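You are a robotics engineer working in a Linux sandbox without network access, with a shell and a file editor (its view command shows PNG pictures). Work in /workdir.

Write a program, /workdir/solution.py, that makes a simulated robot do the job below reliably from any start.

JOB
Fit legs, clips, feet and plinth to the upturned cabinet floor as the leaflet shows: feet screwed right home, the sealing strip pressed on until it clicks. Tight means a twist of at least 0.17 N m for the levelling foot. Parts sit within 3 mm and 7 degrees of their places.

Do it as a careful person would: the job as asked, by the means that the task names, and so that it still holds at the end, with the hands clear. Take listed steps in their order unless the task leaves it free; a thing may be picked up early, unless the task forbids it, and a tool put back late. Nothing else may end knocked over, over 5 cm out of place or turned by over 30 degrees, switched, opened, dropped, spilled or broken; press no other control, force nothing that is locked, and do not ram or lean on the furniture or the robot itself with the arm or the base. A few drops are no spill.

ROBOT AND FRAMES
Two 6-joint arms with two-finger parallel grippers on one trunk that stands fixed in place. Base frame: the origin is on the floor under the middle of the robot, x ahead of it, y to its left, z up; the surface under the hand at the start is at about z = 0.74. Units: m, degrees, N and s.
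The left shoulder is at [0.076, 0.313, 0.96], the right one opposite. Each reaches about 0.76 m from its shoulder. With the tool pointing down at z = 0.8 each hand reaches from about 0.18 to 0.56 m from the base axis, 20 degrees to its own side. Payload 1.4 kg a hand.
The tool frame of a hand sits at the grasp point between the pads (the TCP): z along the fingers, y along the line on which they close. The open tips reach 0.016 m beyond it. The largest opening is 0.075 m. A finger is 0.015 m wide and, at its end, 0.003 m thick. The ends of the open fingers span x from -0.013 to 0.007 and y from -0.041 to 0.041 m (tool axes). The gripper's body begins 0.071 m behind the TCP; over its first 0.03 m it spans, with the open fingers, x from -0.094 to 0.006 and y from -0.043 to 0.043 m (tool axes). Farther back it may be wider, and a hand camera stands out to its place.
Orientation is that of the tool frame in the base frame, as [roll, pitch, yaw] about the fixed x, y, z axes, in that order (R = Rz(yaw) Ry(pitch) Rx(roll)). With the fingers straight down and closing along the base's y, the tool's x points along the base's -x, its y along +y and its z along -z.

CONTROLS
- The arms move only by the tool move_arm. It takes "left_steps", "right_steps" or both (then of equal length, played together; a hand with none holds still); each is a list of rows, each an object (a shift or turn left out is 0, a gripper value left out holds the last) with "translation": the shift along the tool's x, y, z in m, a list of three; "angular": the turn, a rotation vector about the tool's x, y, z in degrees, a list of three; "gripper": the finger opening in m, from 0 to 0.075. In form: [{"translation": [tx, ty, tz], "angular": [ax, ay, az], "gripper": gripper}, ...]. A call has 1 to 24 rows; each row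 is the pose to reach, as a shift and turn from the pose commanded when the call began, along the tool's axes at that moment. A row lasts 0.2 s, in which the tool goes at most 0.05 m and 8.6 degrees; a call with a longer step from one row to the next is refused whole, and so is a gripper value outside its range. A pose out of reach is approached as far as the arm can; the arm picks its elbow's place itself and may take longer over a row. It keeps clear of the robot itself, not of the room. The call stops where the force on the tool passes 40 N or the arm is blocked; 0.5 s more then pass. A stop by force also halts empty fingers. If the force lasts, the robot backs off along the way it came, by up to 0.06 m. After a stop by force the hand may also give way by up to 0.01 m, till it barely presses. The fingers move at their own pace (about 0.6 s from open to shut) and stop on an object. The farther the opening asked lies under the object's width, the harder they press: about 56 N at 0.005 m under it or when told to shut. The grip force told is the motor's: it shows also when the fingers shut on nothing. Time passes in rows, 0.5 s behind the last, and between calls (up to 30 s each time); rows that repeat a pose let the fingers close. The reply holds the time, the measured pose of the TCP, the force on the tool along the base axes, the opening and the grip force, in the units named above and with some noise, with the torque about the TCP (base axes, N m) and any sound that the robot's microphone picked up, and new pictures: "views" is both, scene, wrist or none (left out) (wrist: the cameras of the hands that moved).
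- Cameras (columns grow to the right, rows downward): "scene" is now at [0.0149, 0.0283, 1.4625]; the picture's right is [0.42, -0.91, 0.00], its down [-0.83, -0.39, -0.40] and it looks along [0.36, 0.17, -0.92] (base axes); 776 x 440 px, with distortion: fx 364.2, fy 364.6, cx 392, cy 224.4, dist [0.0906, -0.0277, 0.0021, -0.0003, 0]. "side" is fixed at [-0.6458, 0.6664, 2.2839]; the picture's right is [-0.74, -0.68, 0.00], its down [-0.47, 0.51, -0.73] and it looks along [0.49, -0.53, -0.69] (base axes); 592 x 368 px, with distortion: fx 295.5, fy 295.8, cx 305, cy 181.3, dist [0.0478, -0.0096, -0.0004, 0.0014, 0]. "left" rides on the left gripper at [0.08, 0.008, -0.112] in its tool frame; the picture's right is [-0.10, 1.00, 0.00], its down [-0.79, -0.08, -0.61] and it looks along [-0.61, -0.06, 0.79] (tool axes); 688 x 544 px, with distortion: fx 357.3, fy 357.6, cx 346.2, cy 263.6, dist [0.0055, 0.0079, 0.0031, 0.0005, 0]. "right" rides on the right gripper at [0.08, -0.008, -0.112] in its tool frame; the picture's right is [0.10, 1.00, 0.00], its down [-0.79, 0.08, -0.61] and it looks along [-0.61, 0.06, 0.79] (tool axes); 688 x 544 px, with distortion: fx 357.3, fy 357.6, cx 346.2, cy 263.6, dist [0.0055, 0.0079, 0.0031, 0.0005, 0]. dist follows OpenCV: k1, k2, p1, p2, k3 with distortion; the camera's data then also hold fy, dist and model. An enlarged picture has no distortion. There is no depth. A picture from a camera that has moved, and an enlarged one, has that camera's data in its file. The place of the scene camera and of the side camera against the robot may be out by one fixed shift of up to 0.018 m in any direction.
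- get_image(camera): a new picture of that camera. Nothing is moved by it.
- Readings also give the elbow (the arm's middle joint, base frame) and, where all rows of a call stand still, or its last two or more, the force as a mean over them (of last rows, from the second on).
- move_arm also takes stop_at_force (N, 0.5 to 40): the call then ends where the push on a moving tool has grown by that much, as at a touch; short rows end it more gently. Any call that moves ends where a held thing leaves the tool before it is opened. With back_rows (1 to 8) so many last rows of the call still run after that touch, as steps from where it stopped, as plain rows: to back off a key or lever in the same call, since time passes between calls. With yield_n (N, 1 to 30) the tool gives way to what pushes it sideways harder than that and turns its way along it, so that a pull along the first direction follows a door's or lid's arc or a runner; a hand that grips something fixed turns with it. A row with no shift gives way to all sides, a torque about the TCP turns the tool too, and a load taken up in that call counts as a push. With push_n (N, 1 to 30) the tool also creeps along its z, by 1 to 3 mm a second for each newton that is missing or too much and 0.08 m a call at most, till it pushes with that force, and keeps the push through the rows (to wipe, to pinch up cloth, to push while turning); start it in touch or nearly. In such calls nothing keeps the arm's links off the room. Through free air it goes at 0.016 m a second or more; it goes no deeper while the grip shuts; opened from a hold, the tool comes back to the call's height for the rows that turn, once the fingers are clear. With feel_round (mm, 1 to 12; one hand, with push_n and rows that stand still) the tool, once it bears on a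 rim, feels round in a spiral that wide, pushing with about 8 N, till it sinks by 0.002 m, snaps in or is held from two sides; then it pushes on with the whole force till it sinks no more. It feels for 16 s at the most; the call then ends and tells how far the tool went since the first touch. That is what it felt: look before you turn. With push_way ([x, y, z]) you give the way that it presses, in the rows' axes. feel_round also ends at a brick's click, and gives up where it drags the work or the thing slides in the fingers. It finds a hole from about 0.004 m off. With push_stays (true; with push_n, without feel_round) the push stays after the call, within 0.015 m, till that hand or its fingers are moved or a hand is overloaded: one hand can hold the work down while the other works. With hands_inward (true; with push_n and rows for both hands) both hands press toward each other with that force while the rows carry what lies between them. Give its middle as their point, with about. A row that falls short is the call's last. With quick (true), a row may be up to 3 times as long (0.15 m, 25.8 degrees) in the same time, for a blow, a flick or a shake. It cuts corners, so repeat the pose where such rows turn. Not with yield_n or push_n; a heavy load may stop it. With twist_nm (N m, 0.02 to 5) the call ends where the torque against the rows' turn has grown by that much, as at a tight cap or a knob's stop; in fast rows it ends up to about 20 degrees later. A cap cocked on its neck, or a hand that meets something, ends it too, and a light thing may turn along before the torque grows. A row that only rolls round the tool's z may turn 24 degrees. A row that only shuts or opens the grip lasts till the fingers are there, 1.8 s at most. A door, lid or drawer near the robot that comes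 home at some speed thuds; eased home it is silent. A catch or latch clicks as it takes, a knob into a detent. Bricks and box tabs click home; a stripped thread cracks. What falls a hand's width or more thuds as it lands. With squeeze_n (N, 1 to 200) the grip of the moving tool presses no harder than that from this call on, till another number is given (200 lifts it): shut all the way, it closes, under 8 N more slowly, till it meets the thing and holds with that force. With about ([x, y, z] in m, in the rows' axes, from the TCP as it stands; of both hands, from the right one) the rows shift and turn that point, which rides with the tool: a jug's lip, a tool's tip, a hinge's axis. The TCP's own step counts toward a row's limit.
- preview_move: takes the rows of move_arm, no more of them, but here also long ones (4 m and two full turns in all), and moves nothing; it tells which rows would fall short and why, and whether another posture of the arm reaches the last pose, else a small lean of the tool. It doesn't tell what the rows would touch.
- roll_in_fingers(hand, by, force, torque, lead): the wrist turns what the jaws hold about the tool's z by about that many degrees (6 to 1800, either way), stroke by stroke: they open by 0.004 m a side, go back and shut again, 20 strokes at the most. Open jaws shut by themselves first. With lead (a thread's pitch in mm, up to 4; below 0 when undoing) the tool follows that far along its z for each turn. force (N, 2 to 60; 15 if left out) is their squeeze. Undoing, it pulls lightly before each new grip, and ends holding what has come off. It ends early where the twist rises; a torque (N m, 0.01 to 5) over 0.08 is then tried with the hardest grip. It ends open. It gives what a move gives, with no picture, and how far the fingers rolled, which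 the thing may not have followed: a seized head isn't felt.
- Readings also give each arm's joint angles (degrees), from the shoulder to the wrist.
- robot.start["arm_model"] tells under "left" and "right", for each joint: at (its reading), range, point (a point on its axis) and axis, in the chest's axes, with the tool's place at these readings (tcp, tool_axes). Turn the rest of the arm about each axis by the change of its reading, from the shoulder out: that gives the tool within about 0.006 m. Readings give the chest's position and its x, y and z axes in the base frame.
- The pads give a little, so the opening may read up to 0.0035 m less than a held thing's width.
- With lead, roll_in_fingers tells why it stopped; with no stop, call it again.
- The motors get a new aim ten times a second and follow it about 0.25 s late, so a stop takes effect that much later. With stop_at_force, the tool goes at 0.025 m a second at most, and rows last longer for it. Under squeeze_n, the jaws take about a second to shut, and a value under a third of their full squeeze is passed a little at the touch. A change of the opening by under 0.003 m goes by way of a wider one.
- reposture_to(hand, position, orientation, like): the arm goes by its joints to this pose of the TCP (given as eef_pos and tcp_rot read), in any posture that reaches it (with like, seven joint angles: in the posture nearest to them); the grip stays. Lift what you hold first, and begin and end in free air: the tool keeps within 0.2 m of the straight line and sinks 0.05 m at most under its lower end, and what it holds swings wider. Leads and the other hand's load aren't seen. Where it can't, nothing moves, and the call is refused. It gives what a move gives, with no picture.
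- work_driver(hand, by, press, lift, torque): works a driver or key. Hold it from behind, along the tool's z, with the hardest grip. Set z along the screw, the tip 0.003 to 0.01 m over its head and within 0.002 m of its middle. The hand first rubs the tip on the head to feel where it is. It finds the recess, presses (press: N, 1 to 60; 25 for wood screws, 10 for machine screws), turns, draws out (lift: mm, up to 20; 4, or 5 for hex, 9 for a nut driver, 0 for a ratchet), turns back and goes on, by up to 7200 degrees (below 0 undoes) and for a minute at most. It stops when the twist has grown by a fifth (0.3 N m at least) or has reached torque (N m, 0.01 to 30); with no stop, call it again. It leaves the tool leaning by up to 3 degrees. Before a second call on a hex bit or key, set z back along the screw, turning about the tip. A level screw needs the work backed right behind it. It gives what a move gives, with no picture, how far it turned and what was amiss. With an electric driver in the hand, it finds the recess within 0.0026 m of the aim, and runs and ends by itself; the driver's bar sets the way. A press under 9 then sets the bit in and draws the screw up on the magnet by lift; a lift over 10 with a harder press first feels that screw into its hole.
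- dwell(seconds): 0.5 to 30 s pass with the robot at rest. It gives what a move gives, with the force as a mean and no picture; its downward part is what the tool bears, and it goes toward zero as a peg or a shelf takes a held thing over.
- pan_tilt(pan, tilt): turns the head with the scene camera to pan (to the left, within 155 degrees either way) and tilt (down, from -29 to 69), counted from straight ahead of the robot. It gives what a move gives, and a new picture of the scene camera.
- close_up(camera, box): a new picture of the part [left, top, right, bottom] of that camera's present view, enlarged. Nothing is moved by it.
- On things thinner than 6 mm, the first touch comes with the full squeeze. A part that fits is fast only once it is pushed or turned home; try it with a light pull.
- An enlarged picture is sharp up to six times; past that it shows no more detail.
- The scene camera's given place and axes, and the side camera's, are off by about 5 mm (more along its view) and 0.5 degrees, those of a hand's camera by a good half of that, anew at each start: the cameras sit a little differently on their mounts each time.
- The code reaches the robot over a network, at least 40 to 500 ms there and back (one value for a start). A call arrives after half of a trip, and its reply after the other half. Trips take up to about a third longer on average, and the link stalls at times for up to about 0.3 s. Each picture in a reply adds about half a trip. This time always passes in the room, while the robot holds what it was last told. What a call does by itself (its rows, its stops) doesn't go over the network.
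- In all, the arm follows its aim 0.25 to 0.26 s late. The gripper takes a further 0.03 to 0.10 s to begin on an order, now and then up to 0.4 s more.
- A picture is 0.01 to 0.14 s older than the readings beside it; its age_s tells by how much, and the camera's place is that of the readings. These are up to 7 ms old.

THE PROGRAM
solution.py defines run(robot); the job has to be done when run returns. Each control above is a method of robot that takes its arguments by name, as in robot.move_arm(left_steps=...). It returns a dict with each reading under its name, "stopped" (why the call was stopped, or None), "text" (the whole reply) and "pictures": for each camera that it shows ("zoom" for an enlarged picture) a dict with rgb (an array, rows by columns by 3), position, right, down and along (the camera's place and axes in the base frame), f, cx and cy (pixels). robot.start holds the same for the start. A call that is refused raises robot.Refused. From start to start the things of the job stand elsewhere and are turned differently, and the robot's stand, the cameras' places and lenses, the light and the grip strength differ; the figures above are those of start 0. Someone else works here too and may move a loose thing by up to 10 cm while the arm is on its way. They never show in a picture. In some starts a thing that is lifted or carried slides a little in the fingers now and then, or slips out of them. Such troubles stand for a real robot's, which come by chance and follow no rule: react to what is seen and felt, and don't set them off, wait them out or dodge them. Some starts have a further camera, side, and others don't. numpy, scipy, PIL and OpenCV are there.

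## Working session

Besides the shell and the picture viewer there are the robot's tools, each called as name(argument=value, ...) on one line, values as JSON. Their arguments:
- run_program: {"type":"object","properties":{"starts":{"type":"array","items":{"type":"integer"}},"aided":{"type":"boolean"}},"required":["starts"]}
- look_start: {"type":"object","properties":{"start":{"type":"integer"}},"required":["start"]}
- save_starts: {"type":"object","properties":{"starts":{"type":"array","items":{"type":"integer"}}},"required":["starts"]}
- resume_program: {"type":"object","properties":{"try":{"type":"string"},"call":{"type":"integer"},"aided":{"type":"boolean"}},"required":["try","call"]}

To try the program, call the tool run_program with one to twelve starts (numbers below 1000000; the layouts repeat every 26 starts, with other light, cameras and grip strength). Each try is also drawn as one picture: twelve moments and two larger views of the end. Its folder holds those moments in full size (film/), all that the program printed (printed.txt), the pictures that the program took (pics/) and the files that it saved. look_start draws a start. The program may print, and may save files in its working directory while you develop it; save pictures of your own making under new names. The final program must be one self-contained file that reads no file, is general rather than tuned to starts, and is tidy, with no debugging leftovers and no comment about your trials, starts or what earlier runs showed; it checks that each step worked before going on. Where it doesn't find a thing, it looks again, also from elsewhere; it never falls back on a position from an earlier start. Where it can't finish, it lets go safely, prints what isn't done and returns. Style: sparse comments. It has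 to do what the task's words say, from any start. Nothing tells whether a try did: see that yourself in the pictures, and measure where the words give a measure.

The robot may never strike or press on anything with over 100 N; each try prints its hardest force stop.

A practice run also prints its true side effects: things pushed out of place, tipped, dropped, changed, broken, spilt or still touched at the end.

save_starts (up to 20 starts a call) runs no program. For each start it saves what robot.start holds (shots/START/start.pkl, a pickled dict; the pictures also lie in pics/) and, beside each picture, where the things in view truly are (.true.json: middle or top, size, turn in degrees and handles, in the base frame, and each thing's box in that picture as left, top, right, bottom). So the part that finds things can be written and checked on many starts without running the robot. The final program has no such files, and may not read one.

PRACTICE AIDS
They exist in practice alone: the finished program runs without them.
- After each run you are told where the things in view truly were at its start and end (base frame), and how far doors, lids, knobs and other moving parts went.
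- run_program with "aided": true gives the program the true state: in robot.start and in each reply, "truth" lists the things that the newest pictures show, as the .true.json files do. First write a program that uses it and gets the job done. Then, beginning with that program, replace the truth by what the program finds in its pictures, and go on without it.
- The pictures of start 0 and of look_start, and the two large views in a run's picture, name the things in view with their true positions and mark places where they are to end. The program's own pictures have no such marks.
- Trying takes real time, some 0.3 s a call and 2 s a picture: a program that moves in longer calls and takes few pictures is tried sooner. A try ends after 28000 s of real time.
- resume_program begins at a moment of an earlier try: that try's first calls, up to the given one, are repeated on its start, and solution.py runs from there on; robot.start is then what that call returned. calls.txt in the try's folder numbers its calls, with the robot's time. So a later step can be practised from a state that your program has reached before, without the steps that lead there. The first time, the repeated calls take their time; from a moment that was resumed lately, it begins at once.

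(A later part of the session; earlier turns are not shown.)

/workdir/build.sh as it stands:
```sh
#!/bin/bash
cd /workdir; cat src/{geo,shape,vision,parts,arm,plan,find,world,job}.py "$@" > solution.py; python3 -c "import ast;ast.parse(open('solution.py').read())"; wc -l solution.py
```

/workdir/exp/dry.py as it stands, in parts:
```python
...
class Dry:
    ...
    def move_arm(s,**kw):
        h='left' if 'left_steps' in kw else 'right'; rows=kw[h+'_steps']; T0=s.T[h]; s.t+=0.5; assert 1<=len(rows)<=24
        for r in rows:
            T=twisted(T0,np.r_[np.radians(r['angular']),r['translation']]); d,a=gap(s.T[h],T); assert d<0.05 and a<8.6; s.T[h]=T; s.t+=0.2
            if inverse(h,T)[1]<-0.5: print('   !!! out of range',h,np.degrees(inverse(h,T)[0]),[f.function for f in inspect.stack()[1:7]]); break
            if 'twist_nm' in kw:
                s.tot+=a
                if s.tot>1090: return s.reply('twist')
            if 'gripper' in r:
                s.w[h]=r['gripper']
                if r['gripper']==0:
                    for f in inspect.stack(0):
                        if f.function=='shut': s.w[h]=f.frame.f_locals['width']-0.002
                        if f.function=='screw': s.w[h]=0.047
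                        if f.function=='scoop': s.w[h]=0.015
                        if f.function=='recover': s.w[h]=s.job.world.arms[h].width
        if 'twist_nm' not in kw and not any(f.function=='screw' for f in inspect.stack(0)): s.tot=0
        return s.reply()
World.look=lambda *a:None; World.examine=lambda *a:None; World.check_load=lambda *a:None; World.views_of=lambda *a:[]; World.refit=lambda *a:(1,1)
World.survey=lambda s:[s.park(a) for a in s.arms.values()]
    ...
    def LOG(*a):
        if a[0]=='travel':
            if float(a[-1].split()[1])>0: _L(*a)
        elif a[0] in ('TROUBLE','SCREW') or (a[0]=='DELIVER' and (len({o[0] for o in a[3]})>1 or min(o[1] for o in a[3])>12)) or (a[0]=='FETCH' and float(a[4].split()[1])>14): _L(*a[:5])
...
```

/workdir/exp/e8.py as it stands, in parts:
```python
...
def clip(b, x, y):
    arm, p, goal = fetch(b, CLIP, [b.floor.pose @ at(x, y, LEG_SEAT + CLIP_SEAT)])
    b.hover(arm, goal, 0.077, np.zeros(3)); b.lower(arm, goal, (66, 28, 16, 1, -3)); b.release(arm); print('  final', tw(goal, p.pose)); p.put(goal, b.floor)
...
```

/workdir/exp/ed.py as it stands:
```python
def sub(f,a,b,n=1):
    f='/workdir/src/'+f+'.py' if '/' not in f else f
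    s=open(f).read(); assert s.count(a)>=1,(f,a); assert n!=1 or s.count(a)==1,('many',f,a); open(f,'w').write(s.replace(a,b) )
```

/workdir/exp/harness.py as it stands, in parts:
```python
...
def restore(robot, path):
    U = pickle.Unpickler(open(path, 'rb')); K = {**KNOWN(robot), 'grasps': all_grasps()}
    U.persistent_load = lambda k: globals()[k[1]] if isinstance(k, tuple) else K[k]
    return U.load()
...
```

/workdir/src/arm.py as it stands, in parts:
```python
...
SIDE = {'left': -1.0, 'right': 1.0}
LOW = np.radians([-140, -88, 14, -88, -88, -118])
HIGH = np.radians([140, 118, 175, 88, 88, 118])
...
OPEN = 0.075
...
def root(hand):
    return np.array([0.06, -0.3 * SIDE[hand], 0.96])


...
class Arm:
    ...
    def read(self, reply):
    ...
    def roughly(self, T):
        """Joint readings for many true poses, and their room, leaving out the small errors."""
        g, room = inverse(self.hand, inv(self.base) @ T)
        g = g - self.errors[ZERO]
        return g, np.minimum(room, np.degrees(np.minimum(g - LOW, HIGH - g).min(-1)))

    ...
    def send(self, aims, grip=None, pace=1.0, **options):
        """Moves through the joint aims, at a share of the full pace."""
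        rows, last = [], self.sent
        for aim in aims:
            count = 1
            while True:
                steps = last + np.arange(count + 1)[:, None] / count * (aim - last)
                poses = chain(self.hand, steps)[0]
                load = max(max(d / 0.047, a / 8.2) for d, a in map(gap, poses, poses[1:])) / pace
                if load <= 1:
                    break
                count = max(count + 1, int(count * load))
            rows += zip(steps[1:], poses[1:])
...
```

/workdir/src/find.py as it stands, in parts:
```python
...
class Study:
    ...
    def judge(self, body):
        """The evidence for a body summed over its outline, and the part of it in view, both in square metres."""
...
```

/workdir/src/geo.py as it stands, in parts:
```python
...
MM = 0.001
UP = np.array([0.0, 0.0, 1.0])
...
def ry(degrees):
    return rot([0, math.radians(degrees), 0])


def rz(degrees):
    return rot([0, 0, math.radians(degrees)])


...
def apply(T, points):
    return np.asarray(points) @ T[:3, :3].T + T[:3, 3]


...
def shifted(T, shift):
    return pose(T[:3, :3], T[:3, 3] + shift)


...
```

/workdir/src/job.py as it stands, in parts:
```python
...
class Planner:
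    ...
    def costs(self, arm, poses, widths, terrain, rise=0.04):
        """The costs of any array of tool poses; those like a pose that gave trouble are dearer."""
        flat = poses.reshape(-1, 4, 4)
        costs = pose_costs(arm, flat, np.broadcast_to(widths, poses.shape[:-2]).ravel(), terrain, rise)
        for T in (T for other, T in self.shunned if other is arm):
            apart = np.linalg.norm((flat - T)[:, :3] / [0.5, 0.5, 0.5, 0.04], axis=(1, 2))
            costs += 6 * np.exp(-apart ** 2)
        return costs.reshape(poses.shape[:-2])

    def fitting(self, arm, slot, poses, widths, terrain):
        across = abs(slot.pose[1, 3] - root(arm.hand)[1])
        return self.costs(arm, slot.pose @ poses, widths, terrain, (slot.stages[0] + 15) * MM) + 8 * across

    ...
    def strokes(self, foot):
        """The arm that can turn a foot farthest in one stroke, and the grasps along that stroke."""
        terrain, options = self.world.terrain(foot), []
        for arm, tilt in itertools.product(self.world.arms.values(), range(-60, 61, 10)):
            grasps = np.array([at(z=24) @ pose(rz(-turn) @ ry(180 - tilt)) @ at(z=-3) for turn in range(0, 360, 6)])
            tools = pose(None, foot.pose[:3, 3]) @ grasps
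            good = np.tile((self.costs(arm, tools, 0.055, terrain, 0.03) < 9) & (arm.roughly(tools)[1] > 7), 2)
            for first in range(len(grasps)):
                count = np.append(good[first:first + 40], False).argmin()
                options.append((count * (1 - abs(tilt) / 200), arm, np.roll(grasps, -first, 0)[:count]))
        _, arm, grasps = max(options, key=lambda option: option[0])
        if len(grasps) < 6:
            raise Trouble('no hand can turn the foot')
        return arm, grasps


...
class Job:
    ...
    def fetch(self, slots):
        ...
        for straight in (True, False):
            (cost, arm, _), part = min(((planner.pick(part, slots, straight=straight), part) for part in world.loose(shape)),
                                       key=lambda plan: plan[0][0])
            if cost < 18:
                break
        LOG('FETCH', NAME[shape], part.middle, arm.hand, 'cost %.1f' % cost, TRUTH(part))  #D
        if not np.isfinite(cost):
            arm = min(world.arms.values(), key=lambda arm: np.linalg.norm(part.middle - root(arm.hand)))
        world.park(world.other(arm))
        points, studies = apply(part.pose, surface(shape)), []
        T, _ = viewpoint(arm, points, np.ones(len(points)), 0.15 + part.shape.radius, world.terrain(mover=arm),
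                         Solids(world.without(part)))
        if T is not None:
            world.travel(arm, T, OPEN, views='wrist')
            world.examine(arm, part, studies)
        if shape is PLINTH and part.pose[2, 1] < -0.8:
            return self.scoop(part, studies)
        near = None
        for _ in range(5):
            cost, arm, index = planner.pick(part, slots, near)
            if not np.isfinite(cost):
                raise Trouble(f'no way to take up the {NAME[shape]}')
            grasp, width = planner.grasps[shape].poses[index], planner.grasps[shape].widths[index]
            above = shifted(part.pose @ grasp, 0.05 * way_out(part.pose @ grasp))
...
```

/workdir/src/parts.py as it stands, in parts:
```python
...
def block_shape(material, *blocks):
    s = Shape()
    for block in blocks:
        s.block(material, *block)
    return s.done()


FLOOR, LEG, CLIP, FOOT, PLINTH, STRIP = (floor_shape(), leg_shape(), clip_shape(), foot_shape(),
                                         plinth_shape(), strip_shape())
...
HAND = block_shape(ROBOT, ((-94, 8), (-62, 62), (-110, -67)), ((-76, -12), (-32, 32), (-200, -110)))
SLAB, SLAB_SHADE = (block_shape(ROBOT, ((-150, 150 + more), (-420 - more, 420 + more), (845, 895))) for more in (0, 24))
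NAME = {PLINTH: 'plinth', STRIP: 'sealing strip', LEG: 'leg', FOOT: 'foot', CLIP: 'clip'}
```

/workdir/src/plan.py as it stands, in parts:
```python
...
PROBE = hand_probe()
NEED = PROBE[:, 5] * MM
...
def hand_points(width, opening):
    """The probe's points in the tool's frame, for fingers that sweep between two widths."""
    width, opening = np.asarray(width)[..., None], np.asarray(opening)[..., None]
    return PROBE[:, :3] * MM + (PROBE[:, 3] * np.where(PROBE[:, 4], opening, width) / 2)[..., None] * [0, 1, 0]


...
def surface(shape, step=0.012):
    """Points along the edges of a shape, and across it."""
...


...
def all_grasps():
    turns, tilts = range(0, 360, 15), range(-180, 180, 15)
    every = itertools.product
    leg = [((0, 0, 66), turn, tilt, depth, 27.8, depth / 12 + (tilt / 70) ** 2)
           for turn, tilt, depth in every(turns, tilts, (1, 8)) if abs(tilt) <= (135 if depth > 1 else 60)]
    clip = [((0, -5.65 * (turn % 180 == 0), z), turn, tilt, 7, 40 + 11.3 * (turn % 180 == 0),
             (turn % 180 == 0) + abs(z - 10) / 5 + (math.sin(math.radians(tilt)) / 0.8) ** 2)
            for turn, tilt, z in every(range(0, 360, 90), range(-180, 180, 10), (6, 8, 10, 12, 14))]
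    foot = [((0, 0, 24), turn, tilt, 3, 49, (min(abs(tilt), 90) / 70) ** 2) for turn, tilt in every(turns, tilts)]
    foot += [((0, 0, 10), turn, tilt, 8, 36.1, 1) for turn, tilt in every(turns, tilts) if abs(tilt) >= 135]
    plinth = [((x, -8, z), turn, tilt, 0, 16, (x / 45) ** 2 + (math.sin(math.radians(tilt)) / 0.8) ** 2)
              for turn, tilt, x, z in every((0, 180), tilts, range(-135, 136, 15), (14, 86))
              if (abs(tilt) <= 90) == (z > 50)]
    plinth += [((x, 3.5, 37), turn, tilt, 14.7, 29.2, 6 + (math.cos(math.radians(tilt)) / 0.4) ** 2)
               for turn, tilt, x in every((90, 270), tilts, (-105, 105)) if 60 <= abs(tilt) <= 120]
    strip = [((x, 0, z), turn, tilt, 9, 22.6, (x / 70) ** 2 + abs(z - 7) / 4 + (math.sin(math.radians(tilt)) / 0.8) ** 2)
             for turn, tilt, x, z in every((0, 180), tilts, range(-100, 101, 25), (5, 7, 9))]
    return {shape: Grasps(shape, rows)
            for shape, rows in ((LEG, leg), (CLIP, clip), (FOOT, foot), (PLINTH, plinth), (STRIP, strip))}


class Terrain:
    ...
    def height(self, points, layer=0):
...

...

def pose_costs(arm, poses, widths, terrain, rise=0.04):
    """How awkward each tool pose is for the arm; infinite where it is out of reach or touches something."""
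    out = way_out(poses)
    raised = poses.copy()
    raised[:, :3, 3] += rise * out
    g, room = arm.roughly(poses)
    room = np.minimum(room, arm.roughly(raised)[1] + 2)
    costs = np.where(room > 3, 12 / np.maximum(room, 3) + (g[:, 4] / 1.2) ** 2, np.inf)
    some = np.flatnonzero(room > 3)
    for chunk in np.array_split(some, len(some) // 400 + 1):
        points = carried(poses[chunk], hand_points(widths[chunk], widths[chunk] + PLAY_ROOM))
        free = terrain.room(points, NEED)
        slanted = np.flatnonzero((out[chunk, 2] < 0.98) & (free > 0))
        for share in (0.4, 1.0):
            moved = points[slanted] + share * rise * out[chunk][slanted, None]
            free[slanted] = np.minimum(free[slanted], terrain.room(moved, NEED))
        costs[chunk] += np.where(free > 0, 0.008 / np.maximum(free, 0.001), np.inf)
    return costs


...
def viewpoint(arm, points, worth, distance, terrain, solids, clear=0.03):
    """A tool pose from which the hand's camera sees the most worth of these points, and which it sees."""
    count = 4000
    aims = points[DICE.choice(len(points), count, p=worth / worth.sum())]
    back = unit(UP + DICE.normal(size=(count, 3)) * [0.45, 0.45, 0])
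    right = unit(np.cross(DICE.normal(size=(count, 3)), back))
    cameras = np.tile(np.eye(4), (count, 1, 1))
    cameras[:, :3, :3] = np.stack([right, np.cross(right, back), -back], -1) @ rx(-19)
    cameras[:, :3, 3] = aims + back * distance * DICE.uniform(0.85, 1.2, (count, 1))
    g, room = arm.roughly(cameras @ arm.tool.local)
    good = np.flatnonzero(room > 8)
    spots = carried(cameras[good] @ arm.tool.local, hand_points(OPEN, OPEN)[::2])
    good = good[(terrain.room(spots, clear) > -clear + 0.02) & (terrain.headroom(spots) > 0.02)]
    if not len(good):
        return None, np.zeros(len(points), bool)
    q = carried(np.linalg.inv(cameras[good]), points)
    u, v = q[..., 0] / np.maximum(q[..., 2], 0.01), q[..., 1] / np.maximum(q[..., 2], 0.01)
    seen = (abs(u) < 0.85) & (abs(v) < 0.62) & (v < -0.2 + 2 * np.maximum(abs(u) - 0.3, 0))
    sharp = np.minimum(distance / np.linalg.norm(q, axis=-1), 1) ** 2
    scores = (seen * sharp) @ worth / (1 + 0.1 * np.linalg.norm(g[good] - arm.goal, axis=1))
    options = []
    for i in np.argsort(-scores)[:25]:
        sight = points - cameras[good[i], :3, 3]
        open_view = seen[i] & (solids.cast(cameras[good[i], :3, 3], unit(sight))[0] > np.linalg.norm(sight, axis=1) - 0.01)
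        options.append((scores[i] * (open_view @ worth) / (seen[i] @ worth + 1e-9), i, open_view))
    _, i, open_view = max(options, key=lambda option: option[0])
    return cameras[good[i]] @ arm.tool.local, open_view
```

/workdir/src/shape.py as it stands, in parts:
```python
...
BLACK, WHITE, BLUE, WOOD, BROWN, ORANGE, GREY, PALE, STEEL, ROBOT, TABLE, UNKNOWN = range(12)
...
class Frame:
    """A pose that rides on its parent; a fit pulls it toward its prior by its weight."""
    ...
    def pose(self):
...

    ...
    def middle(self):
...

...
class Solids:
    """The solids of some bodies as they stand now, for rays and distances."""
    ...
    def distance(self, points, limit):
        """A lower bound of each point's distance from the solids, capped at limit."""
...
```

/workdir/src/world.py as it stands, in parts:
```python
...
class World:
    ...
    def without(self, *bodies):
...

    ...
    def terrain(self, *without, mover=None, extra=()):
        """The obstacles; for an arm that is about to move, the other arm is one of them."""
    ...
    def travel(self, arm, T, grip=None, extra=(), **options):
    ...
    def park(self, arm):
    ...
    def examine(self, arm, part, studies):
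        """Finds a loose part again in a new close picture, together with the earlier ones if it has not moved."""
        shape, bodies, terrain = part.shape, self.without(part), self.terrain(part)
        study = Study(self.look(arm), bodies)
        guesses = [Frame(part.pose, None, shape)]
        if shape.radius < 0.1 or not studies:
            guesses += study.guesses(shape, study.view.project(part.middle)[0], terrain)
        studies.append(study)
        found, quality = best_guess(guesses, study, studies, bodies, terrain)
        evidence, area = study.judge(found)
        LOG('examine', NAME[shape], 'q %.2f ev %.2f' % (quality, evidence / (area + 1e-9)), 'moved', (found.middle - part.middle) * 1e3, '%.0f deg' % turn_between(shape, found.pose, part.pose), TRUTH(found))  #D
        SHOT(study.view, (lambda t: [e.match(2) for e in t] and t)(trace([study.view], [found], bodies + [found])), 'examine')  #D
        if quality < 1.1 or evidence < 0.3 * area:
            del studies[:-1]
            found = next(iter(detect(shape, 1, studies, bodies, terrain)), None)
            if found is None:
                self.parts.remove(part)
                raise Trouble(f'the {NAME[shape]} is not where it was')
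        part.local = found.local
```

```bash
cd /workdir && python3 - <<'EOF'
exec(open('/workdir/exp/ed.py').read())
sub('parts',"SLAB, SLAB_SHADE = (block_shape(ROBOT, ((-150, 150 + more), (-420 - more, 420 + more), (845, 895))) for more in (0, 24))",
"SLAB = block_shape(ROBOT, ((-150, 144), (-420, 420), (810, 842)))\nSLAB_SHADE = block_shape(ROBOT, ((-150, 176), (-445, 445), (810, 860)))")
sub('plan',"""    scores = (seen * sharp) @ worth / (1 + 0.1 * np.linalg.norm(g[good] - arm.goal, axis=1))
""","""    fresh = np.minimum(np.linalg.norm(cameras[good, :3, 3] - arm.camera.pose[:3, 3], axis=1) / 0.12, 1)
    scores = (seen * sharp) @ worth * fresh / (1 + 0.1 * np.linalg.norm(g[good] - arm.goal, axis=1))
""")
sub('plan',"for i in np.argsort(-scores)[:25]:","for i in np.argsort(-scores)[:60]:")
sub('plan',"(6, 8, 10, 12, 14))]","(6, 8, 10, 12, 14, 17))]")
sub('world',"""        guesses = [Frame(part.pose, None, shape)]
""","""        if study.judge(part)[1] < 0.02 * shape.radius:
            LOG('examine: hidden')  #D
            return 0.0
        guesses = [Frame(part.pose, None, shape)]
""")
sub('world',"""        part.local = found.local
""","""        part.local = found.local
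        return quality

    def visit(self, arm, part):
        \"\"\"Looks at a loose part from one side or several, until its pose is sure. Returns the pictures' studies.\"\"\"
        studies, solids = [], Solids(self.without(part, self.slab) + [Frame(self.slab.pose, None, SLAB_SHADE)])
        self.park(self.other(arm))
        for attempt in range(3):
            points = apply(part.pose, surface(part.shape))
            T, _ = viewpoint(arm, points, np.ones(len(points)), 0.15 + part.shape.radius, self.terrain(mover=arm), solids)
            if T is not None:
                self.travel(arm, T, OPEN, views='wrist')
                quality = self.examine(arm, part, studies)
                if quality > 1.5 and (len(studies) > 1 or part.pose[2, 2] > 0.995):
                    break
        return studies
""")
sub('job',"""        world.park(world.other(arm))
        points, studies = apply(part.pose, surface(shape)), []
        T, _ = viewpoint(arm, points, np.ones(len(points)), 0.15 + part.shape.radius, world.terrain(mover=arm),
                         Solids(world.without(part)))
        if T is not None:
            world.travel(arm, T, OPEN, views='wrist')
            world.examine(arm, part, studies)
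""","""        studies = world.visit(arm, part)
""")
sub('job',"""        for T in (T for other, T in self.shunned if other is arm):""","""        costs += 8 * np.maximum((root(arm.hand)[1] - flat[:, 1, 3]) * -SIDE[arm.hand], 0)
        for T in (T for other, T in self.shunned if other is arm):""")
sub('job',"""        across = abs(slot.pose[1, 3] - root(arm.hand)[1])
        return self.costs(arm, slot.pose @ poses, widths, terrain, (slot.stages[0] + 15) * MM) + 8 * across""","""        return self.costs(arm, slot.pose @ poses, widths, terrain, (slot.stages[0] + 15) * MM)""")
EOF
sed -i 's/World.examine=lambda \*a:None/World.examine=lambda *a:2/' exp/dry.py
for s in 12 14; do python3 exp/dry.py 015_start$s q 2>&1 | cut -c1-170 | head -60; done
```

```text
[97 147] FETCH clip [ 0.23 -0.22  0.76] right cost 24.4
[107 165] DELIVER clip right [('insert', inf), ('set_down', 19.4), ('hand_over', 23.7)]
[155 244] SCREW left 234 tilt 0
[224 390] SCREW left 168 tilt 10
   !!! out of range left [ -9.17  59.62  28.52  88.51 -12.46 -85.34] ['send', 'travel', 'screw', 'screw', 'advance', 'run']
[306 559] SCREW right 234 tilt 0
[375 708] SCREW right 114 tilt 40
All parts are fitted.
015_start12 calls 524 sim 982 cpu 13
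[138 220] SCREW left 234 tilt 0
[208 372] SCREW left 222 tilt 10
[280 530] SCREW left 90 tilt 40
[361 686] FETCH foot [0.54 0.57 0.75] left cost inf
Trouble: no way to take up the foot
[362 690] TROUBLE no way to take up the foot <- advance:200 fetch:221
[365 695] FETCH foot [0.54 0.57 0.75] left cost inf
Trouble: no way to take up the foot
[366 698] TROUBLE no way to take up the foot <- advance:200 fetch:221
[369 703] FETCH foot [0.54 0.57 0.75] left cost inf
Trouble: no way to take up the foot
[370 706] TROUBLE no way to take up the foot <- advance:200 fetch:221
[373 711] FETCH foot [0.54 0.57 0.75] left cost inf
Trouble: no way to take up the foot
[374 715] TROUBLE no way to take up the foot <- advance:200 fetch:221
[377 720] FETCH foot [0.54 0.57 0.75] left cost inf
Trouble: no way to take up the foot
[378 723] TROUBLE no way to take up the foot <- advance:200 fetch:221
Not done: foot, plinth, sealing strip
015_start14 calls 378 sim 723 cpu 14
```

```bash
cd /workdir && python3 - <<'EOF'
exec(open('/workdir/exp/ed.py').read())
sub('arm',"        for aim in aims:\n            count = 1","        for aim in np.clip(aims, LOW - 0.015, HIGH + 0.015):\n            count = 1")
sub('job',"widths, terrain, rise=0.04):","widths, terrain, rise=0.05):")
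sub('plan',"terrain, rise=0.04):","terrain, rise):")
sub('job',"0.055, terrain, 0.03) < 9)","0.055, terrain, 0.04) < 11)")
EOF
sed -i 's/\[1\]<-0.5: print/[1]<-1.2: print/' exp/dry.py
python3 exp/why.py 015_start14 "0.536,0.572"; python3 - <<'EOF'
exec(open('/workdir/exp/lib.py').read())
job=restore(None,glob.glob('runs/015_start14/cp*')[0]); w=job.world
part=min(w.parts,key=lambda q:np.linalg.norm(q.middle[:2]-[.536,.572])); ter=w.terrain(part); arm=w.arms['left']; print([ (p.middle) for p in w.parts if p.shape is PLINTH], w.extent)
for yaw in (30,60,90,120):
  for tilt in (-15,0,15):
    T=pose(None,part.middle+[0,0,.011])@pose(rz(yaw)@ry(180-tilt)); pts=apply(T,hand_points(.049,.061)); free=(ter.height(pts,slice(None))<(pts[...,2]-NEED-0.0015)[...,None]).sum(-1); lev=np.append(-0.004,ter.MARGINS)[free]-NEED
    print(yaw,tilt,'room %.0f'%arm.roughly(T)[1],'lev %.0f'%(lev.min()*1e3),PROBE[lev.argmin()],pts[lev.argmin()])
EOF
```

```text
foot [0.54 0.57 0.75] axes
 [[-0.8  -0.6  -0.07]
 [ 0.6  -0.8   0.02]
 [-0.06 -0.02  1.  ]] slab [-0.05  0.01 -0.   11.09 -1.51  1.66]
[array([0.47, 0.51, 0.8 ])] [[ 0.26 -0.51]
 [ 1.08  0.73]]
30 -15 room -207 lev -6 [   8.  -62. -102.    0.    0.   10.] [0.59 0.53 0.86]
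30 0 room -99 lev -12 [ 64. -22. -96.   0.   0.   8.] [0.5  0.52 0.86]
30 15 room 4 lev -12 [  8. -45. -69.   0.   0.   8.] [0.55 0.52 0.83]
60 -15 room -185 lev -4 [ 2.03 -2.9  14.7  -1.    1.    0.  ] [0.57 0.55 0.75]
60 0 room -90 lev -12 [ 64. -22. -96.   0.   0.   8.] [0.53 0.51 0.86]
60 15 room -0 lev -14 [   8.  -62. -102.    0.    0.   10.] [0.58 0.51 0.86]
90 -15 room -124 lev 6 [ 6.   0.  14.7 -1.   0.   0. ] [0.57 0.56 0.75]
90 0 room -64 lev -12 [ 64. -22. -96.   0.   0.   8.] [0.57 0.51 0.86]
90 15 room -11 lev 4 [   8.  -62. -102.    0.    0.   10.] [0.61 0.54 0.86]
120 -15 room -40 lev -4 [ 2.03  2.9  14.7   1.    1.    0.  ] [0.52 0.55 0.75]
120 0 room -29 lev -12 [ 64.   0. -96.   0.   0.   8.] [0.58 0.52 0.86]
120 15 room -27 lev -14 [   8.   62. -102.    0.    0.   10.] [0.51 0.51 0.86]Traceback (most recent call last):
  File "/workdir/exp/why.py", line 13, in <module>
    job=restore(None,path); p=np.array(eval(sys.argv[2])); why(job,min(job.world.parts,key=lambda q:np.linalg.norm(q.middle[:2]-p)))
                                                           ~~~^^^^^^^^^^^^^^^^^^^^^^^^^^^^^^^^^^^^^^^^^^^^^^^^^^^^^^^^^^^^^^^^^^^^^^
  File "/workdir/exp/why.py", line 8, in why
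    print(arm.hand,'reach',(room>3).sum(),'head',(head>0).sum(),'level',(lev>0).sum(),'r&h',((room>3)&(head>0)).sum(),'r&l',((room>3)&(lev>0)).sum(),'h&l',((head>0)&(lev>0)).sum(),'cost',np.isfinite(pose_costs(arm,P,G.widths,ter)).sum())
                                                                                                                                                                                                       ~~~~~~~~~~^^^^^^^^^^^^^^^^^^^^
TypeError: pose_costs() missing 1 required positional argument: 'rise'
```

```bash
cd /workdir && sed -i 's/pose_costs(arm,P,G.widths,ter)/pose_costs(arm,P,G.widths,ter,0.05)/' exp/why.py && python3 exp/why.py 015_start14 "0.536,0.572" | head -9; python3 - <<'EOF'
exec(open('/workdir/exp/lib.py').read())
job=restore(None,glob.glob('runs/015_start14/cp*')[0]); w=job.world
part=min(w.parts,key=lambda q:np.linalg.norm(q.middle[:2]-[.536,.572])); arm=w.arms['left']
S=Solids(w.without(part)); res=[]
for yaw in range(-180,180,5):
  for tilt in range(-70,71,5):
    T=pose(None,part.middle+[0,0,.011])@pose(rz(yaw)@ry(180-tilt)); room=min(arm.roughly(T)[1],arm.roughly(shifted(T,.05*UP))[1])
    if room>2:
        d=S.distance(apply(T,hand_points(.049,.061)),0.05); d=np.where(PROBE[:,2]>-10,1,d); res.append((d.min(),yaw,tilt,room,PROBE[d.argmin(),:3]))
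for r in sorted(res,key=lambda r:-r[0])[:8]: print(r)
EOF
```

```text
foot [0.54 0.57 0.75] axes
 [[-0.8  -0.6  -0.07]
 [ 0.6  -0.8   0.02]
 [-0.06 -0.02  1.  ]] slab [-0.05  0.01 -0.   11.09 -1.51  1.66]
left reach 63 head 648 level 2 r&h 63 r&l 0 h&l 2 cost 0
    [ 1.5  0.  26.6] z [ 0.46 -0.32 -0.83] y [-0.6  -0.8  -0.02] room 14 head 38 lev -4 [  44.   70.   57.   44.   34. -104.]
    [ 2.12 -0.   26.12] z [ 0.61 -0.44 -0.66] y [0.6  0.8  0.02] room 41 head 38 lev -4 [40. 65. 60. 38. 47. 68.]
    [ 2.05 -0.55 26.12] z [ 0.48 -0.57 -0.67] y [0.79 0.62 0.04] room -6 head 38 lev -4 [40. 88. 14. 78. 49. 91.]
    [-0.55  0.55 26.9 ] z [ 0.03  0.24 -0.97] y [-0.99 -0.14 -0.06] room 4 head 38 lev -4 [ 31.  77.  30.  64. -10. -69.]
(np.float64(0.014439092818995247), -45, 45, np.float64(4.7678487448540565), array([-13.36,  -6.6 , -15.  ]))
(np.float64(0.01306904293905109), 135, -30, np.float64(4.1594849843859905), array([-20.48,   6.6 , -15.  ]))
(np.float64(0.012956387438485595), 135, -25, np.float64(2.3055205088844213), array([  8. ,   6.6, -15. ]))
(np.float64(0.01227934003601483), 135, -35, np.float64(5.062130490561305), array([-20.48,   6.6 , -15.  ]))
(np.float64(0.012243868684507886), 135, -40, np.float64(4.7686390631601), array([-20.48,   6.6 , -15.  ]))
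(np.float64(0.012148897253165258), -40, 45, np.float64(25.558889355068363), array([-13.36,  -6.6 , -15.  ]))
(np.float64(0.01176531903891298), 140, -30, np.float64(17.12254484467984), array([  8. ,   6.6, -15. ]))
(np.float64(0.010859279075122519), 140, -35, np.float64(17.992113797891463), array([-20.48,   6.6 , -15.  ]))
```

```bash
cd /workdir && python3 - <<'EOF'
exec(open('/workdir/exp/lib.py').read())
job=restore(None,glob.glob('runs/015_start14/cp*')[0]); w=job.world
part=min(w.parts,key=lambda q:np.linalg.norm(q.middle[:2]-[.536,.572])); arm=w.arms['left']; ter=w.terrain(part); print(part.middle*1e3)
for yaw,tilt in ((140,-30),(-40,45),(135,-30),(140,-35)):
    T=pose(None,part.middle+[0,0,.011])@pose(rz(yaw)@ry(180-tilt))
    pts=apply(T,hand_points(.049,.061)); free=(ter.height(pts,slice(None))<(pts[...,2]-NEED-0.0015)[...,None]).sum(-1); lev=np.append(-0.004,ter.MARGINS)[free]-NEED
    for i in np.argsort(lev)[:2]: print(yaw,tilt,'lev %.0f'%(lev[i]*1e3),PROBE[i],pts[i]*1e3,ter.height(pts[i],slice(None))*1e3)
EOF
```

```text
[544.83 571.71 751.31]
140 -30 lev -4 [-5.9  2.9 14.7  1.   1.   0. ] [525.07 544.69 746.63] [752.39 752.39 752.39 752.39 752.39 772.39 772.39 852.19]
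140 -30 lev -4 [-1.93  2.9  14.7   1.    1.    0.  ] [527.71 542.48 748.62] [752.39 752.39 752.39 752.39 772.39 772.39 852.18 852.2 ]
-40 45 lev -4 [-1.93 -2.9  14.7  -1.    1.    0.  ] [532.37 538.57 753.29] [752.39 752.39 752.39 772.39 772.39 772.39 852.19 852.21]
-40 45 lev -4 [-1.93  0.   14.7  -1.    0.    0.  ] [538.09 545.38 753.29] [752.39 752.39 752.39 752.39 752.39 772.39 772.39 852.21]
135 -30 lev -4 [-5.9  2.9 14.7  1.   1.   0. ] [522.79 546.51 746.63] [752.39 752.39 752.39 752.39 752.39 772.39 772.39 852.18]
135 -30 lev -4 [-1.93  0.   14.7   1.    0.    0.  ] [531.52 550.38 748.62] [752.39 752.39 752.39 752.39 752.39 752.39 772.39 852.19]
140 -35 lev -4 [-5.9  2.9 14.7  1.   1.   0. ] [526.11 543.81 746.89] [752.39 752.39 752.39 752.39 752.39 772.39 772.39 852.19]
140 -35 lev -4 [-5.9  0.  14.7  1.   0.   0. ] [531.83 550.63 746.89] [752.39 752.39 752.39 752.39 752.39 752.39 772.39 852.19]
```

```bash
cd /workdir && python3 - <<'EOF'
exec(open('/workdir/exp/ed.py').read())
sub('plan',"""    foot = [((0, 0, 24), turn, tilt, 3, 49, (min(abs(tilt), 90) / 70) ** 2) for turn, tilt in every(turns, tilts)]
""","""    foot = [((0, 0, z), turn, tilt, depth, 49, (min(abs(tilt), 90) / 70) ** 2 + (z - 24) / 2)
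            for turn, tilt, (z, depth) in every(turns, tilts, ((24, 3), (26, 8))) if z == 24 or abs(tilt) < 90]
""")
EOF
python3 exp/dry.py 015_start14 q 2>&1 | cut -c1-170 | head -20; ./build.sh exp/dev.py exp/harness.py
```

```text
[138 220] SCREW left 234 tilt 0
[208 372] SCREW left 222 tilt 10
[280 530] SCREW left 90 tilt 40
[368 700] DELIVER foot left [('insert', inf), ('set_down', 7.1), ('hand_over', 40.7)]
[392 736] SCREW left 144 tilt 40
All parts are fitted.
015_start14 calls 529 sim 991 cpu 13
2418 solution.py
```

run_program(starts=[12,19,11], aided=true)

```text
start 12: the program ran to its end; ended at 349 s after 159 calls; force stops 0; side effects: none; picture: runs/018_start12/film.png
truly, at the start (base frame, m): cabinet floor middle [0.47, 0.104, 0.759], turned -90.0 degrees; cabinet leg middle [0.587, 0.304, 0.799], turned -36.0 degrees; plinth clip middle [0.319, 0.416, 0.762], turned 129.0 degrees; cabinet leg middle [0.444, -0.156, 0.8], turned -12.0 degrees; plinth clip middle [0.224, -0.217, 0.756], turned 146.0 degrees; cabinet leg middle [0.445, 0.335, 0.801], turned -90.0 degrees; cabinet leg middle [0.369, -0.109, 0.799], turned 66.0 degrees; plinth middle [0.425, 0.502, 0.802], turned 180.0 degrees; levelling foot middle [0.393, 0.565, 0.755], turned 14.0 degrees; levelling foot middle [0.455, -0.342, 0.755], turned 74.0 degrees; levelling foot middle [0.464, 0.449, 0.767], turned -87.0 degrees; levelling foot middle [0.353, -0.235, 0.767], turned 170.0 degrees; sealing strip middle [0.414, -0.286, 0.759], turned 4.0 degrees; parts board middle [0.407, -0.201, 0.755], turned -86.0 degrees; parts board middle [0.425, 0.42, 0.756], turned -90.0 degrees
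truly, at the end (base frame, m): cabinet floor middle [0.47, 0.104, 0.759], turned -90.0 degrees; cabinet leg middle [0.551, 0.209, 0.808], turned -90.0 degrees; plinth clip middle [0.319, 0.416, 0.762], turned 129.0 degrees; cabinet leg middle [0.389, -0.001, 0.808], turned 0.0 degrees; plinth clip middle [0.224, -0.217, 0.756], turned 146.0 degrees; cabinet leg middle [0.39, 0.209, 0.808], turned -90.0 degrees; cabinet leg middle [0.369, -0.109, 0.799], turned 66.0 degrees; plinth middle [0.425, 0.502, 0.802], turned 180.0 degrees; levelling foot middle [0.393, 0.565, 0.755], turned 14.0 degrees; levelling foot middle [0.455, -0.342, 0.755], turned 74.0 degrees; levelling foot middle [0.464, 0.449, 0.767], turned -87.0 degrees; levelling foot middle [0.353, -0.235, 0.767], turned 170.0 degrees; sealing strip middle [0.414, -0.286, 0.759], turned 4.0 degrees; parts board middle [0.425, 0.42, 0.756], turned -90.0 degrees; leaflet middle [0.729, 0.11, 0.873], turned -90.0 degrees; parts board middle [0.407, -0.201, 0.755], turned -86.0 degrees
[96 196] TROUBLE the leg is not where it was <- advance:1979 fetch:1993 visit:1776 examine:1763
[112 232] TROUBLE the leg is not where it was <- advance:1979 fetch:1993 visit:1776 examine:1763
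[128 271] TROUBLE the leg is not where it was <- advance:1979 fetch:1993 visit:1776 examine:1763
[144 314] TROUBLE the leg is not where it was <- advance:1979 fetch:1993 visit:1776 examine:1763
[159 349] TROUBLE the leg is not where it was <- advance:1979 fetch:1993 visit:1776 examine:1763
Not done: leg, leg, leg, clip, clip, foot, foot, foot, foot, plinth, sealing strip
[159 349] END cpu 75 mem 316

start 19: the program ran to its end; ended at 293 s after 128 calls; force stops 0; side effects: none; picture: runs/018_start19/film.png
truly, at the start (base frame, m): cabinet floor middle [0.506, 0.168, 0.759], turned -88.0 degrees; cabinet leg middle [0.673, 0.45, 0.787], turned 27.0 degrees; plinth clip middle [0.364, 0.51, 0.762], turned 96.0 degrees; cabinet leg middle [0.63, -0.032, 0.799], turned -59.0 degrees; plinth clip middle [0.397, -0.058, 0.762], turned 104.0 degrees; cabinet leg middle [0.434, 0.486, 0.799], turned 155.0 degrees; cabinet leg middle [0.555, 0.003, 0.77], turned 3.0 degrees; plinth middle [0.5, 0.637, 0.79], turned 0.0 degrees; levelling foot middle [0.56, 0.512, 0.767], turned 160.0 degrees; levelling foot middle [0.535, -0.134, 0.767], turned 2.0 degrees; levelling foot middle [0.284, 0.327, 0.755], turned -102.0 degrees; levelling foot middle [0.355, -0.141, 0.767], turned -158.0 degrees; sealing strip middle [0.484, -0.215, 0.759], turned -175.0 degrees; parts board middle [0.475, -0.15, 0.755], turned -90.0 degrees; parts board middle [0.447, 0.469, 0.756], turned -92.0 degrees
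truly, at the end (base frame, m): cabinet floor middle [0.506, 0.168, 0.759], turned -88.0 degrees; cabinet leg middle [0.583, 0.276, 0.808], turned 2.0 degrees; plinth clip middle [0.364, 0.51, 0.762], turned 96.0 degrees; cabinet leg middle [0.59, 0.066, 0.808], turned -88.0 degrees; plinth clip middle [0.397, -0.058, 0.762], turned 104.0 degrees; cabinet leg middle [0.423, 0.271, 0.808], turned 92.0 degrees; cabinet leg middle [0.555, 0.003, 0.77], turned 3.0 degrees; plinth middle [0.5, 0.637, 0.79], turned 0.0 degrees; levelling foot middle [0.56, 0.512, 0.767], turned 160.0 degrees; levelling foot middle [0.535, -0.134, 0.767], turned 2.0 degrees; levelling foot middle [0.284, 0.327, 0.755], turned -102.0 degrees; levelling foot middle [0.355, -0.141, 0.767], turned -158.0 degrees; sealing strip middle [0.484, -0.215, 0.759], turned -175.0 degrees; parts board middle [0.447, 0.469, 0.756], turned -92.0 degrees; leaflet middle [0.777, 0.148, 0.873], turned -91.0 degrees; parts board middle [0.475, -0.15, 0.755], turned -90.0 degrees
[85 197] TROUBLE the leg is not in its place <- advance:1975 deliver:2090 insert:2186
[94 214] TROUBLE the leg is not where it was <- advance:1979 fetch:1993 visit:1776 examine:1763
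[105 237] TROUBLE no way to take up the leg <- advance:1979 fetch:2000
[118 273] TROUBLE no way to take up the leg <- advance:1979 fetch:2000
[128 293] TROUBLE the leg is not where it was <- advance:1979 fetch:1993 visit:1776 examine:1763
Not done: leg, leg, clip, clip, foot, foot, foot, foot, plinth, sealing strip
[128 293] END cpu 53 mem 250

start 11: the program ran to its end; ended at 686 s after 347 calls; force stops 0; side effects: pl clip2 is still touched; pl clip2 does not stay where it was left; picture: runs/018_start11/film.png
truly, at the start (base frame, m): cabinet floor middle [0.545, 0.21, 0.759], turned -90.0 degrees; cabinet leg middle [0.636, 0.447, 0.801], turned -87.0 degrees; plinth clip middle [0.341, 0.436, 0.757], turned -2.0 degrees; cabinet leg middle [0.579, -0.074, 0.799], turned -100.0 degrees; plinth clip middle [0.388, -0.119, 0.762], turned 55.0 degrees; cabinet leg middle [0.457, 0.399, 0.799], turned 108.0 degrees; cabinet leg middle [0.457, -0.043, 0.799], turned -87.0 degrees; plinth middle [0.512, 0.608, 0.802], turned -177.0 degrees; levelling foot middle [0.321, 0.018, 0.761], turned -41.0 degrees; levelling foot middle [0.403, 0.533, 0.767], turned -160.0 degrees; levelling foot middle [0.584, -0.245, 0.755], turned -167.0 degrees; sealing strip middle [0.52, -0.186, 0.759], turned 7.0 degrees; parts board middle [0.51, -0.102, 0.755], turned -83.0 degrees; parts board middle [0.517, 0.526, 0.756], turned -87.0 degrees
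truly, at the end (base frame, m): cabinet floor middle [0.546, 0.21, 0.759], turned -90.0 degrees; cabinet leg middle [0.627, 0.315, 0.808], turned -180.0 degrees; plinth clip middle [0.462, 0.316, 0.792], turned -90.0 degrees; cabinet leg middle [0.626, 0.105, 0.808], turned -90.0 degrees; plinth clip middle [0.462, 0.105, 0.885], turned -90.0 degrees; cabinet leg middle [0.467, 0.315, 0.808], turned 180.0 degrees; cabinet leg middle [0.466, 0.105, 0.808], turned -90.0 degrees; levelling foot middle [0.321, 0.018, 0.761], turned -41.0 degrees; levelling foot middle [0.584, -0.245, 0.755], turned -167.0 degrees; sealing strip middle [0.52, -0.186, 0.759], turned 7.0 degrees; parts board middle [0.51, -0.102, 0.755], turned -83.0 degrees; leaflet middle [0.819, 0.17, 0.873], turned -93.0 degrees; parts board middle [0.517, 0.526, 0.756], turned -87.0 degrees
[70 163] TROUBLE the leg does not go in <- advance:1975 deliver:2090 insert:2179
[125 256] TROUBLE the leg does not go in <- advance:1975 deliver:2090 insert:2179
[178 349] TROUBLE the leg does not go in <- advance:1975 deliver:2090 insert:2179
[335 660] TROUBLE the clip is not seen in the hand <- advance:1975 deliver:2090 insert:2164 check_load:1741
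[347 686] TROUBLE the clip is not seen in the hand <- advance:1975 deliver:2090 insert:2164 check_load:1741
Not done: clip, foot, foot, foot, foot, plinth, sealing strip
[347 686] END cpu 67 mem 272
```

```bash
cd /workdir; sed -n '30,150p' runs/018_start12/out.txt | grep -v "travel\|look " | cut -c1-175 | head -75
```

```text
[18 42]     foot [0.48 0.44 0.76] truth: d [-2.  1.  4.] tilt 0/4
[18 42]     clip [0.33 0.41 0.76] truth: d [1. 0. 0.] tilt 0/0
[18 42]     clip [ 0.23 -0.22  0.76] truth: d [-3.  2. -3.] tilt 21/21
[18 42] FETCH leg [0.45 0.33 0.8 ] left cost 2.4 truth: d [0. 0. 0.] tilt 0/1
[19 60] examine: hidden
[20 62] examine leg q 1.67 ev 0.72 moved [-0.76  0.47 -0.2 ] 1 deg truth: d [ 1. -0.  0.] tilt 0/1
[20 62] plan left cost 2.4 grasp [-0.25  0.07 66.97] tilt in part 15 world 15 gap 63 60
[21 66] examine leg q 1.60 ev 0.59 moved [ 0.08 -0.22 -0.51] 1 deg truth: d [ 1. -0.  1.] tilt 0/0
[21 66] plan left cost -0.5 grasp [-0.25  0.07 66.97] tilt in part 15 world 15 gap 1 1
[24 72] at [-0.01 -0.01  0.03 -0.72 -0.15 -0.35] [ 0.3 -0.5  0.2]
[25 73] shut 26.0 of 27.8 52.7 [-2.  -0.4  2. ]
[26 75] refit leg 0.83 52 score 20 [ 0.88  1.7  -0.   -0.39  1.18  2.15] sd [0.28 0.43 0.44 0.36 0.16 0.59]
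[26 75] DELIVER leg left [('insert', 1.5), ('insert', 3.3), ('insert', 1.6), ('insert', inf)]
[27 77] refit leg 0.85 39 score 28 [ 1.64  3.41 -0.12 -1.72  1.42  1.92] sd [0.29 0.44 0.45 0.37 0.17 0.54]
[34 85] refit leg 0.86 35 score 26 [ 0.64  1.14  0.03 -1.03  1.18  1.24] sd [0.29 0.37 0.45 0.4  0.17 0.6 ]
[39 90]   entry [-0.27  0.03  0.34  0.14 -0.23 19.83] F [ 0.1 -0.3 -0.8]
[40 92]   stage 12 [-0.25  0.1   0.59  1.61 -0.45 12.69] F [-0.8  0.1  0.3] M [ 0.    0.02 -0.04] 
[40 92]   stage 12 [-0.25  0.1   0.59  1.61 -0.45 12.69] F [-0.8  0.1  0.3] M [ 0.    0.02 -0.04] 
[40 92]   stage 12 [-0.25  0.1   0.59  1.61 -0.45 12.69] F [-0.8  0.1  0.3] M [ 0.    0.02 -0.04] 
[41 93]   stage 1 [-0.16 -0.02  0.66  1.05 -0.    2.21] F [ 0.2  0.6 -0.5] M [-0.03  0.04  0.  ] 
[41 93]   stage 1 [-0.16 -0.02  0.66  1.05 -0.    2.21] F [ 0.2  0.6 -0.5] M [-0.03  0.04  0.  ] 
[41 93]   stage 1 [-0.16 -0.02  0.66  1.05 -0.    2.21] F [ 0.2  0.6 -0.5] M [-0.03  0.04  0.  ] 
[42 94]   stage -3 [-0.24  0.1   0.69  0.81 -0.48  0.04] F [-2.  -0.2 11.3] M [ 0.21  0.25 -0.02] 
[42 94]   stage -3 [-0.24  0.1   0.69  0.81 -0.48  0.04] F [-2.  -0.2 11.3] M [ 0.21  0.25 -0.02] 
[42 94]   stage -3 [-0.24  0.1   0.69  0.81 -0.48  0.04] F [-2.  -0.2 11.3] M [ 0.21  0.25 -0.02] 
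[45 99] refit leg 0.95 41 score 54 [-0.11 -0.57  0.59  0.62  0.01 -1.32] sd [0.2  0.34 0.53 0.38 0.21 0.64]
[45 99] FITTED leg truth: d [-0.  0.  0.] tilt 0/0
[45 99] FETCH leg [0.6 0.3 0.8] left cost 2.6 truth: d [ 0. -1.  0.] tilt 0/1
[46 103] examine: hidden
[47 106] examine leg q 1.77 ev 0.88 moved [-0.21 -0.5   0.06] 1 deg truth: d [ 0. -1.  0.] tilt 0/1
[47 106] plan left cost 2.5 grasp [-0.43  0.25 66.87] tilt in part 30 world 31 gap 86 112
[48 110] examine leg q 1.47 ev 0.82 moved [-4.14  0.77  3.81] 2 deg truth: d [ 4. -2. -4.] tilt 0/3
[48 110] plan left cost -0.3 grasp [-0.43  0.25 66.87] tilt in part 30 world 32 gap 6 2
[51 116] at [ 0.16 -0.08 -0.25 -0.14 -0.24  0.33] [-0.3 -0.8  1. ]
[52 117] shut 26.7 of 27.8 53.1 [ 0.3 -0.8  6. ]
[53 119] refit leg 0.94 31 score 18 [ 0.55  0.16 -1.44  1.6   0.09 -3.1 ] sd [0.38 0.51 0.6  0.38 0.22 0.31]
[53 119] DELIVER leg left [('insert', 3.2), ('insert', 1.5), ('insert', 3.3)]
[54 122] refit leg 1.00 26 score 52 [ 1.7   1.48 -0.9   1.06  0.63 -2.27] sd [0.34 0.47 0.44 0.32 0.23 0.36]
[60 128] refit leg 0.92 24 score 46 [ 1.65  1.41 -0.93  1.04  0.44 -2.37] sd [0.35 0.52 0.44 0.33 0.24 0.41]
[65 134]   entry [ 0.37  0.17 -0.23  0.1   0.37 19.86] F [ 1.  -0.4 -0.3]
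[66 135]   stage 12 [ 0.38  0.08 -0.29  0.62 -0.07 14.84] F [-1.  -0.3  0.5] M [ 0.04 -0.01  0.  ] 
[67 140]   stage 12 [ 0.28  0.13 -0.15  1.42 -0.05 14.43] F [-1.3 -0.6 -1.9] M [ 0.02 -0.03 -0.02] 
[67 140]   stage 12 [ 0.28  0.13 -0.15  1.42 -0.05 14.43] F [-1.3 -0.6 -1.9] M [ 0.02 -0.03 -0.02] 
[68 142]   stage 1 [ 0.28  0.13  0.28 -1.69  0.46  3.47] F [0.3 0.  0.7] M [ 0.    0.03 -0.01] 
[68 142]   stage 1 [ 0.28  0.13  0.28 -1.69  0.46  3.47] F [0.3 0.  0.7] M [ 0.    0.03 -0.01] 
[68 142]   stage 1 [ 0.28  0.13  0.28 -1.69  0.46  3.47] F [0.3 0.  0.7] M [ 0.    0.03 -0.01] 
[69 143]   stage -3 [ 0.55  0.09  0.24 -1.11  0.72 -0.49] F [-1.5 -0.3  7.1] M [0.05 0.04 0.  ] 
[69 143]   stage -3 [ 0.55  0.09  0.24 -1.11  0.72 -0.49] F [-1.5 -0.3  7.1] M [0.05 0.04 0.  ] 
[69 143]   stage -3 [ 0.55  0.09  0.24 -1.11  0.72 -0.49] F [-1.5 -0.3  7.1] M [0.05 0.04 0.  ] 
[72 147] refit leg 0.84 31 score 30 [0.11 0.16 0.13 0.24 0.67 0.97] sd [0.33 0.47 0.53 0.39 0.28 0.63]
[72 147] FITTED leg truth: d [ 1. -0.  0.] tilt 0/0
[72 147] FETCH leg [ 0.45 -0.16  0.8 ] right cost 5.1 truth: d [-2.  0.  0.] tilt 5/5
[74 156] examine leg q 1.53 ev 0.60 moved [-0.65 -0.23 -0.54] 1 deg truth: d [-2.  1.  1.] tilt 5/5
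[74 156] plan right cost 5.1 grasp [-0.22 -0.13 66.97] tilt in part 15 world 18 gap 66 34
[75 159] examine leg q 1.53 ev 0.67 moved [-0.05  0.09  0.17] 0 deg truth: d [-2.  1.  0.] tilt 5/5
[75 159] plan right cost 2.1 grasp [-0.13  0.22 66.97] tilt in part 15 world 18 gap 2 0
[78 164] at [-0.02 -0.02 -0.01 -0.8  -0.29 -0.34] [0.5 0.9 0.3]
[79 166] shut 26.7 of 27.8 53.7 [-1.1 -0.8  2.5]
[80 168] refit leg 0.87 52 score 56 [-0.44 -1.36 -0.31  0.3  -0.59 -0.14] sd [0.27 0.21 0.43 0.15 0.23 0.41]
[80 168] DELIVER leg right [('insert', 3.1), ('insert', inf)]
[81 170] refit leg 0.88 51 score 73 [-0.35 -1.3  -0.13  0.36 -1.23 -0.58] sd [0.25 0.21 0.39 0.15 0.23 0.36]
[85 175] refit leg 0.85 46 score 76 [-0.44 -1.22 -0.05  0.16 -1.1  -0.34] sd [0.26 0.21 0.38 0.15 0.25 0.35]
[87 177]   entry [-0.13 -0.04 -0.13 -0.16  0.16 19.26] F [-0.4 -0.8 -1.6]
[88 178]   stage 12 [-0.09  0.1  -0.1  -1.18  0.94 14.72] F [-0.6  0.2  0.7] M [0.02 0.02 0.  ] 
[88 178]   stage 12 [-0.09  0.1  -0.1  -1.18  0.94 14.72] F [-0.6  0.2  0.7] M [0.02 0.02 0.  ] 
[88 178]   stage 12 [-0.09  0.1  -0.1  -1.18  0.94 14.72] F [-0.6  0.2  0.7] M [0.02 0.02 0.  ] 
[89 180]   stage 1 [-0.14  0.18 -0.08 -1.18  0.39  3.09] F [ 0.5 -0.5 -1.3] M [-0.02 -0.02  0.  ] 
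[89 180]   stage 1 [-0.14  0.18 -0.08 -1.18  0.39  3.09] F [ 0.5 -0.5 -1.3] M [-0.02 -0.02  0.  ] 
[89 180]   stage 1 [-0.14  0.18 -0.08 -1.18  0.39  3.09] F [ 0.5 -0.5 -1.3] M [-0.02 -0.02  0.  ] 
[90 181]   stage -3 [-0.05  0.23 -0.18 -0.81  0.52  0.28] F [0.  1.2 0. ] M [ 0.   -0.01  0.  ] 
[90 181]   stage -3 [-0.05  0.23 -0.18 -0.81  0.52  0.28] F [0.  1.2 0. ] M [ 0.   -0.01  0.  ] 
[90 181]   stage -3 [-0.05  0.23 -0.18 -0.81  0.52  0.28] F [0.  1.2 0. ] M [ 0.   -0.01  0.  ] 
[93 186] refit leg 0.96 50 score 58 [-0.54 -0.22  0.05  0.53 -0.5  -1.38] sd [0.28 0.21 0.57 0.22 0.3  0.62]
[93 186] FITTED leg truth: d [-1.  0. -0.] tilt 0/0
[93 186] FETCH leg [ 0.38 -0.12  0.8 ] right cost 5.6 truth: d [-2.  0.  1.] tilt 0/1
```

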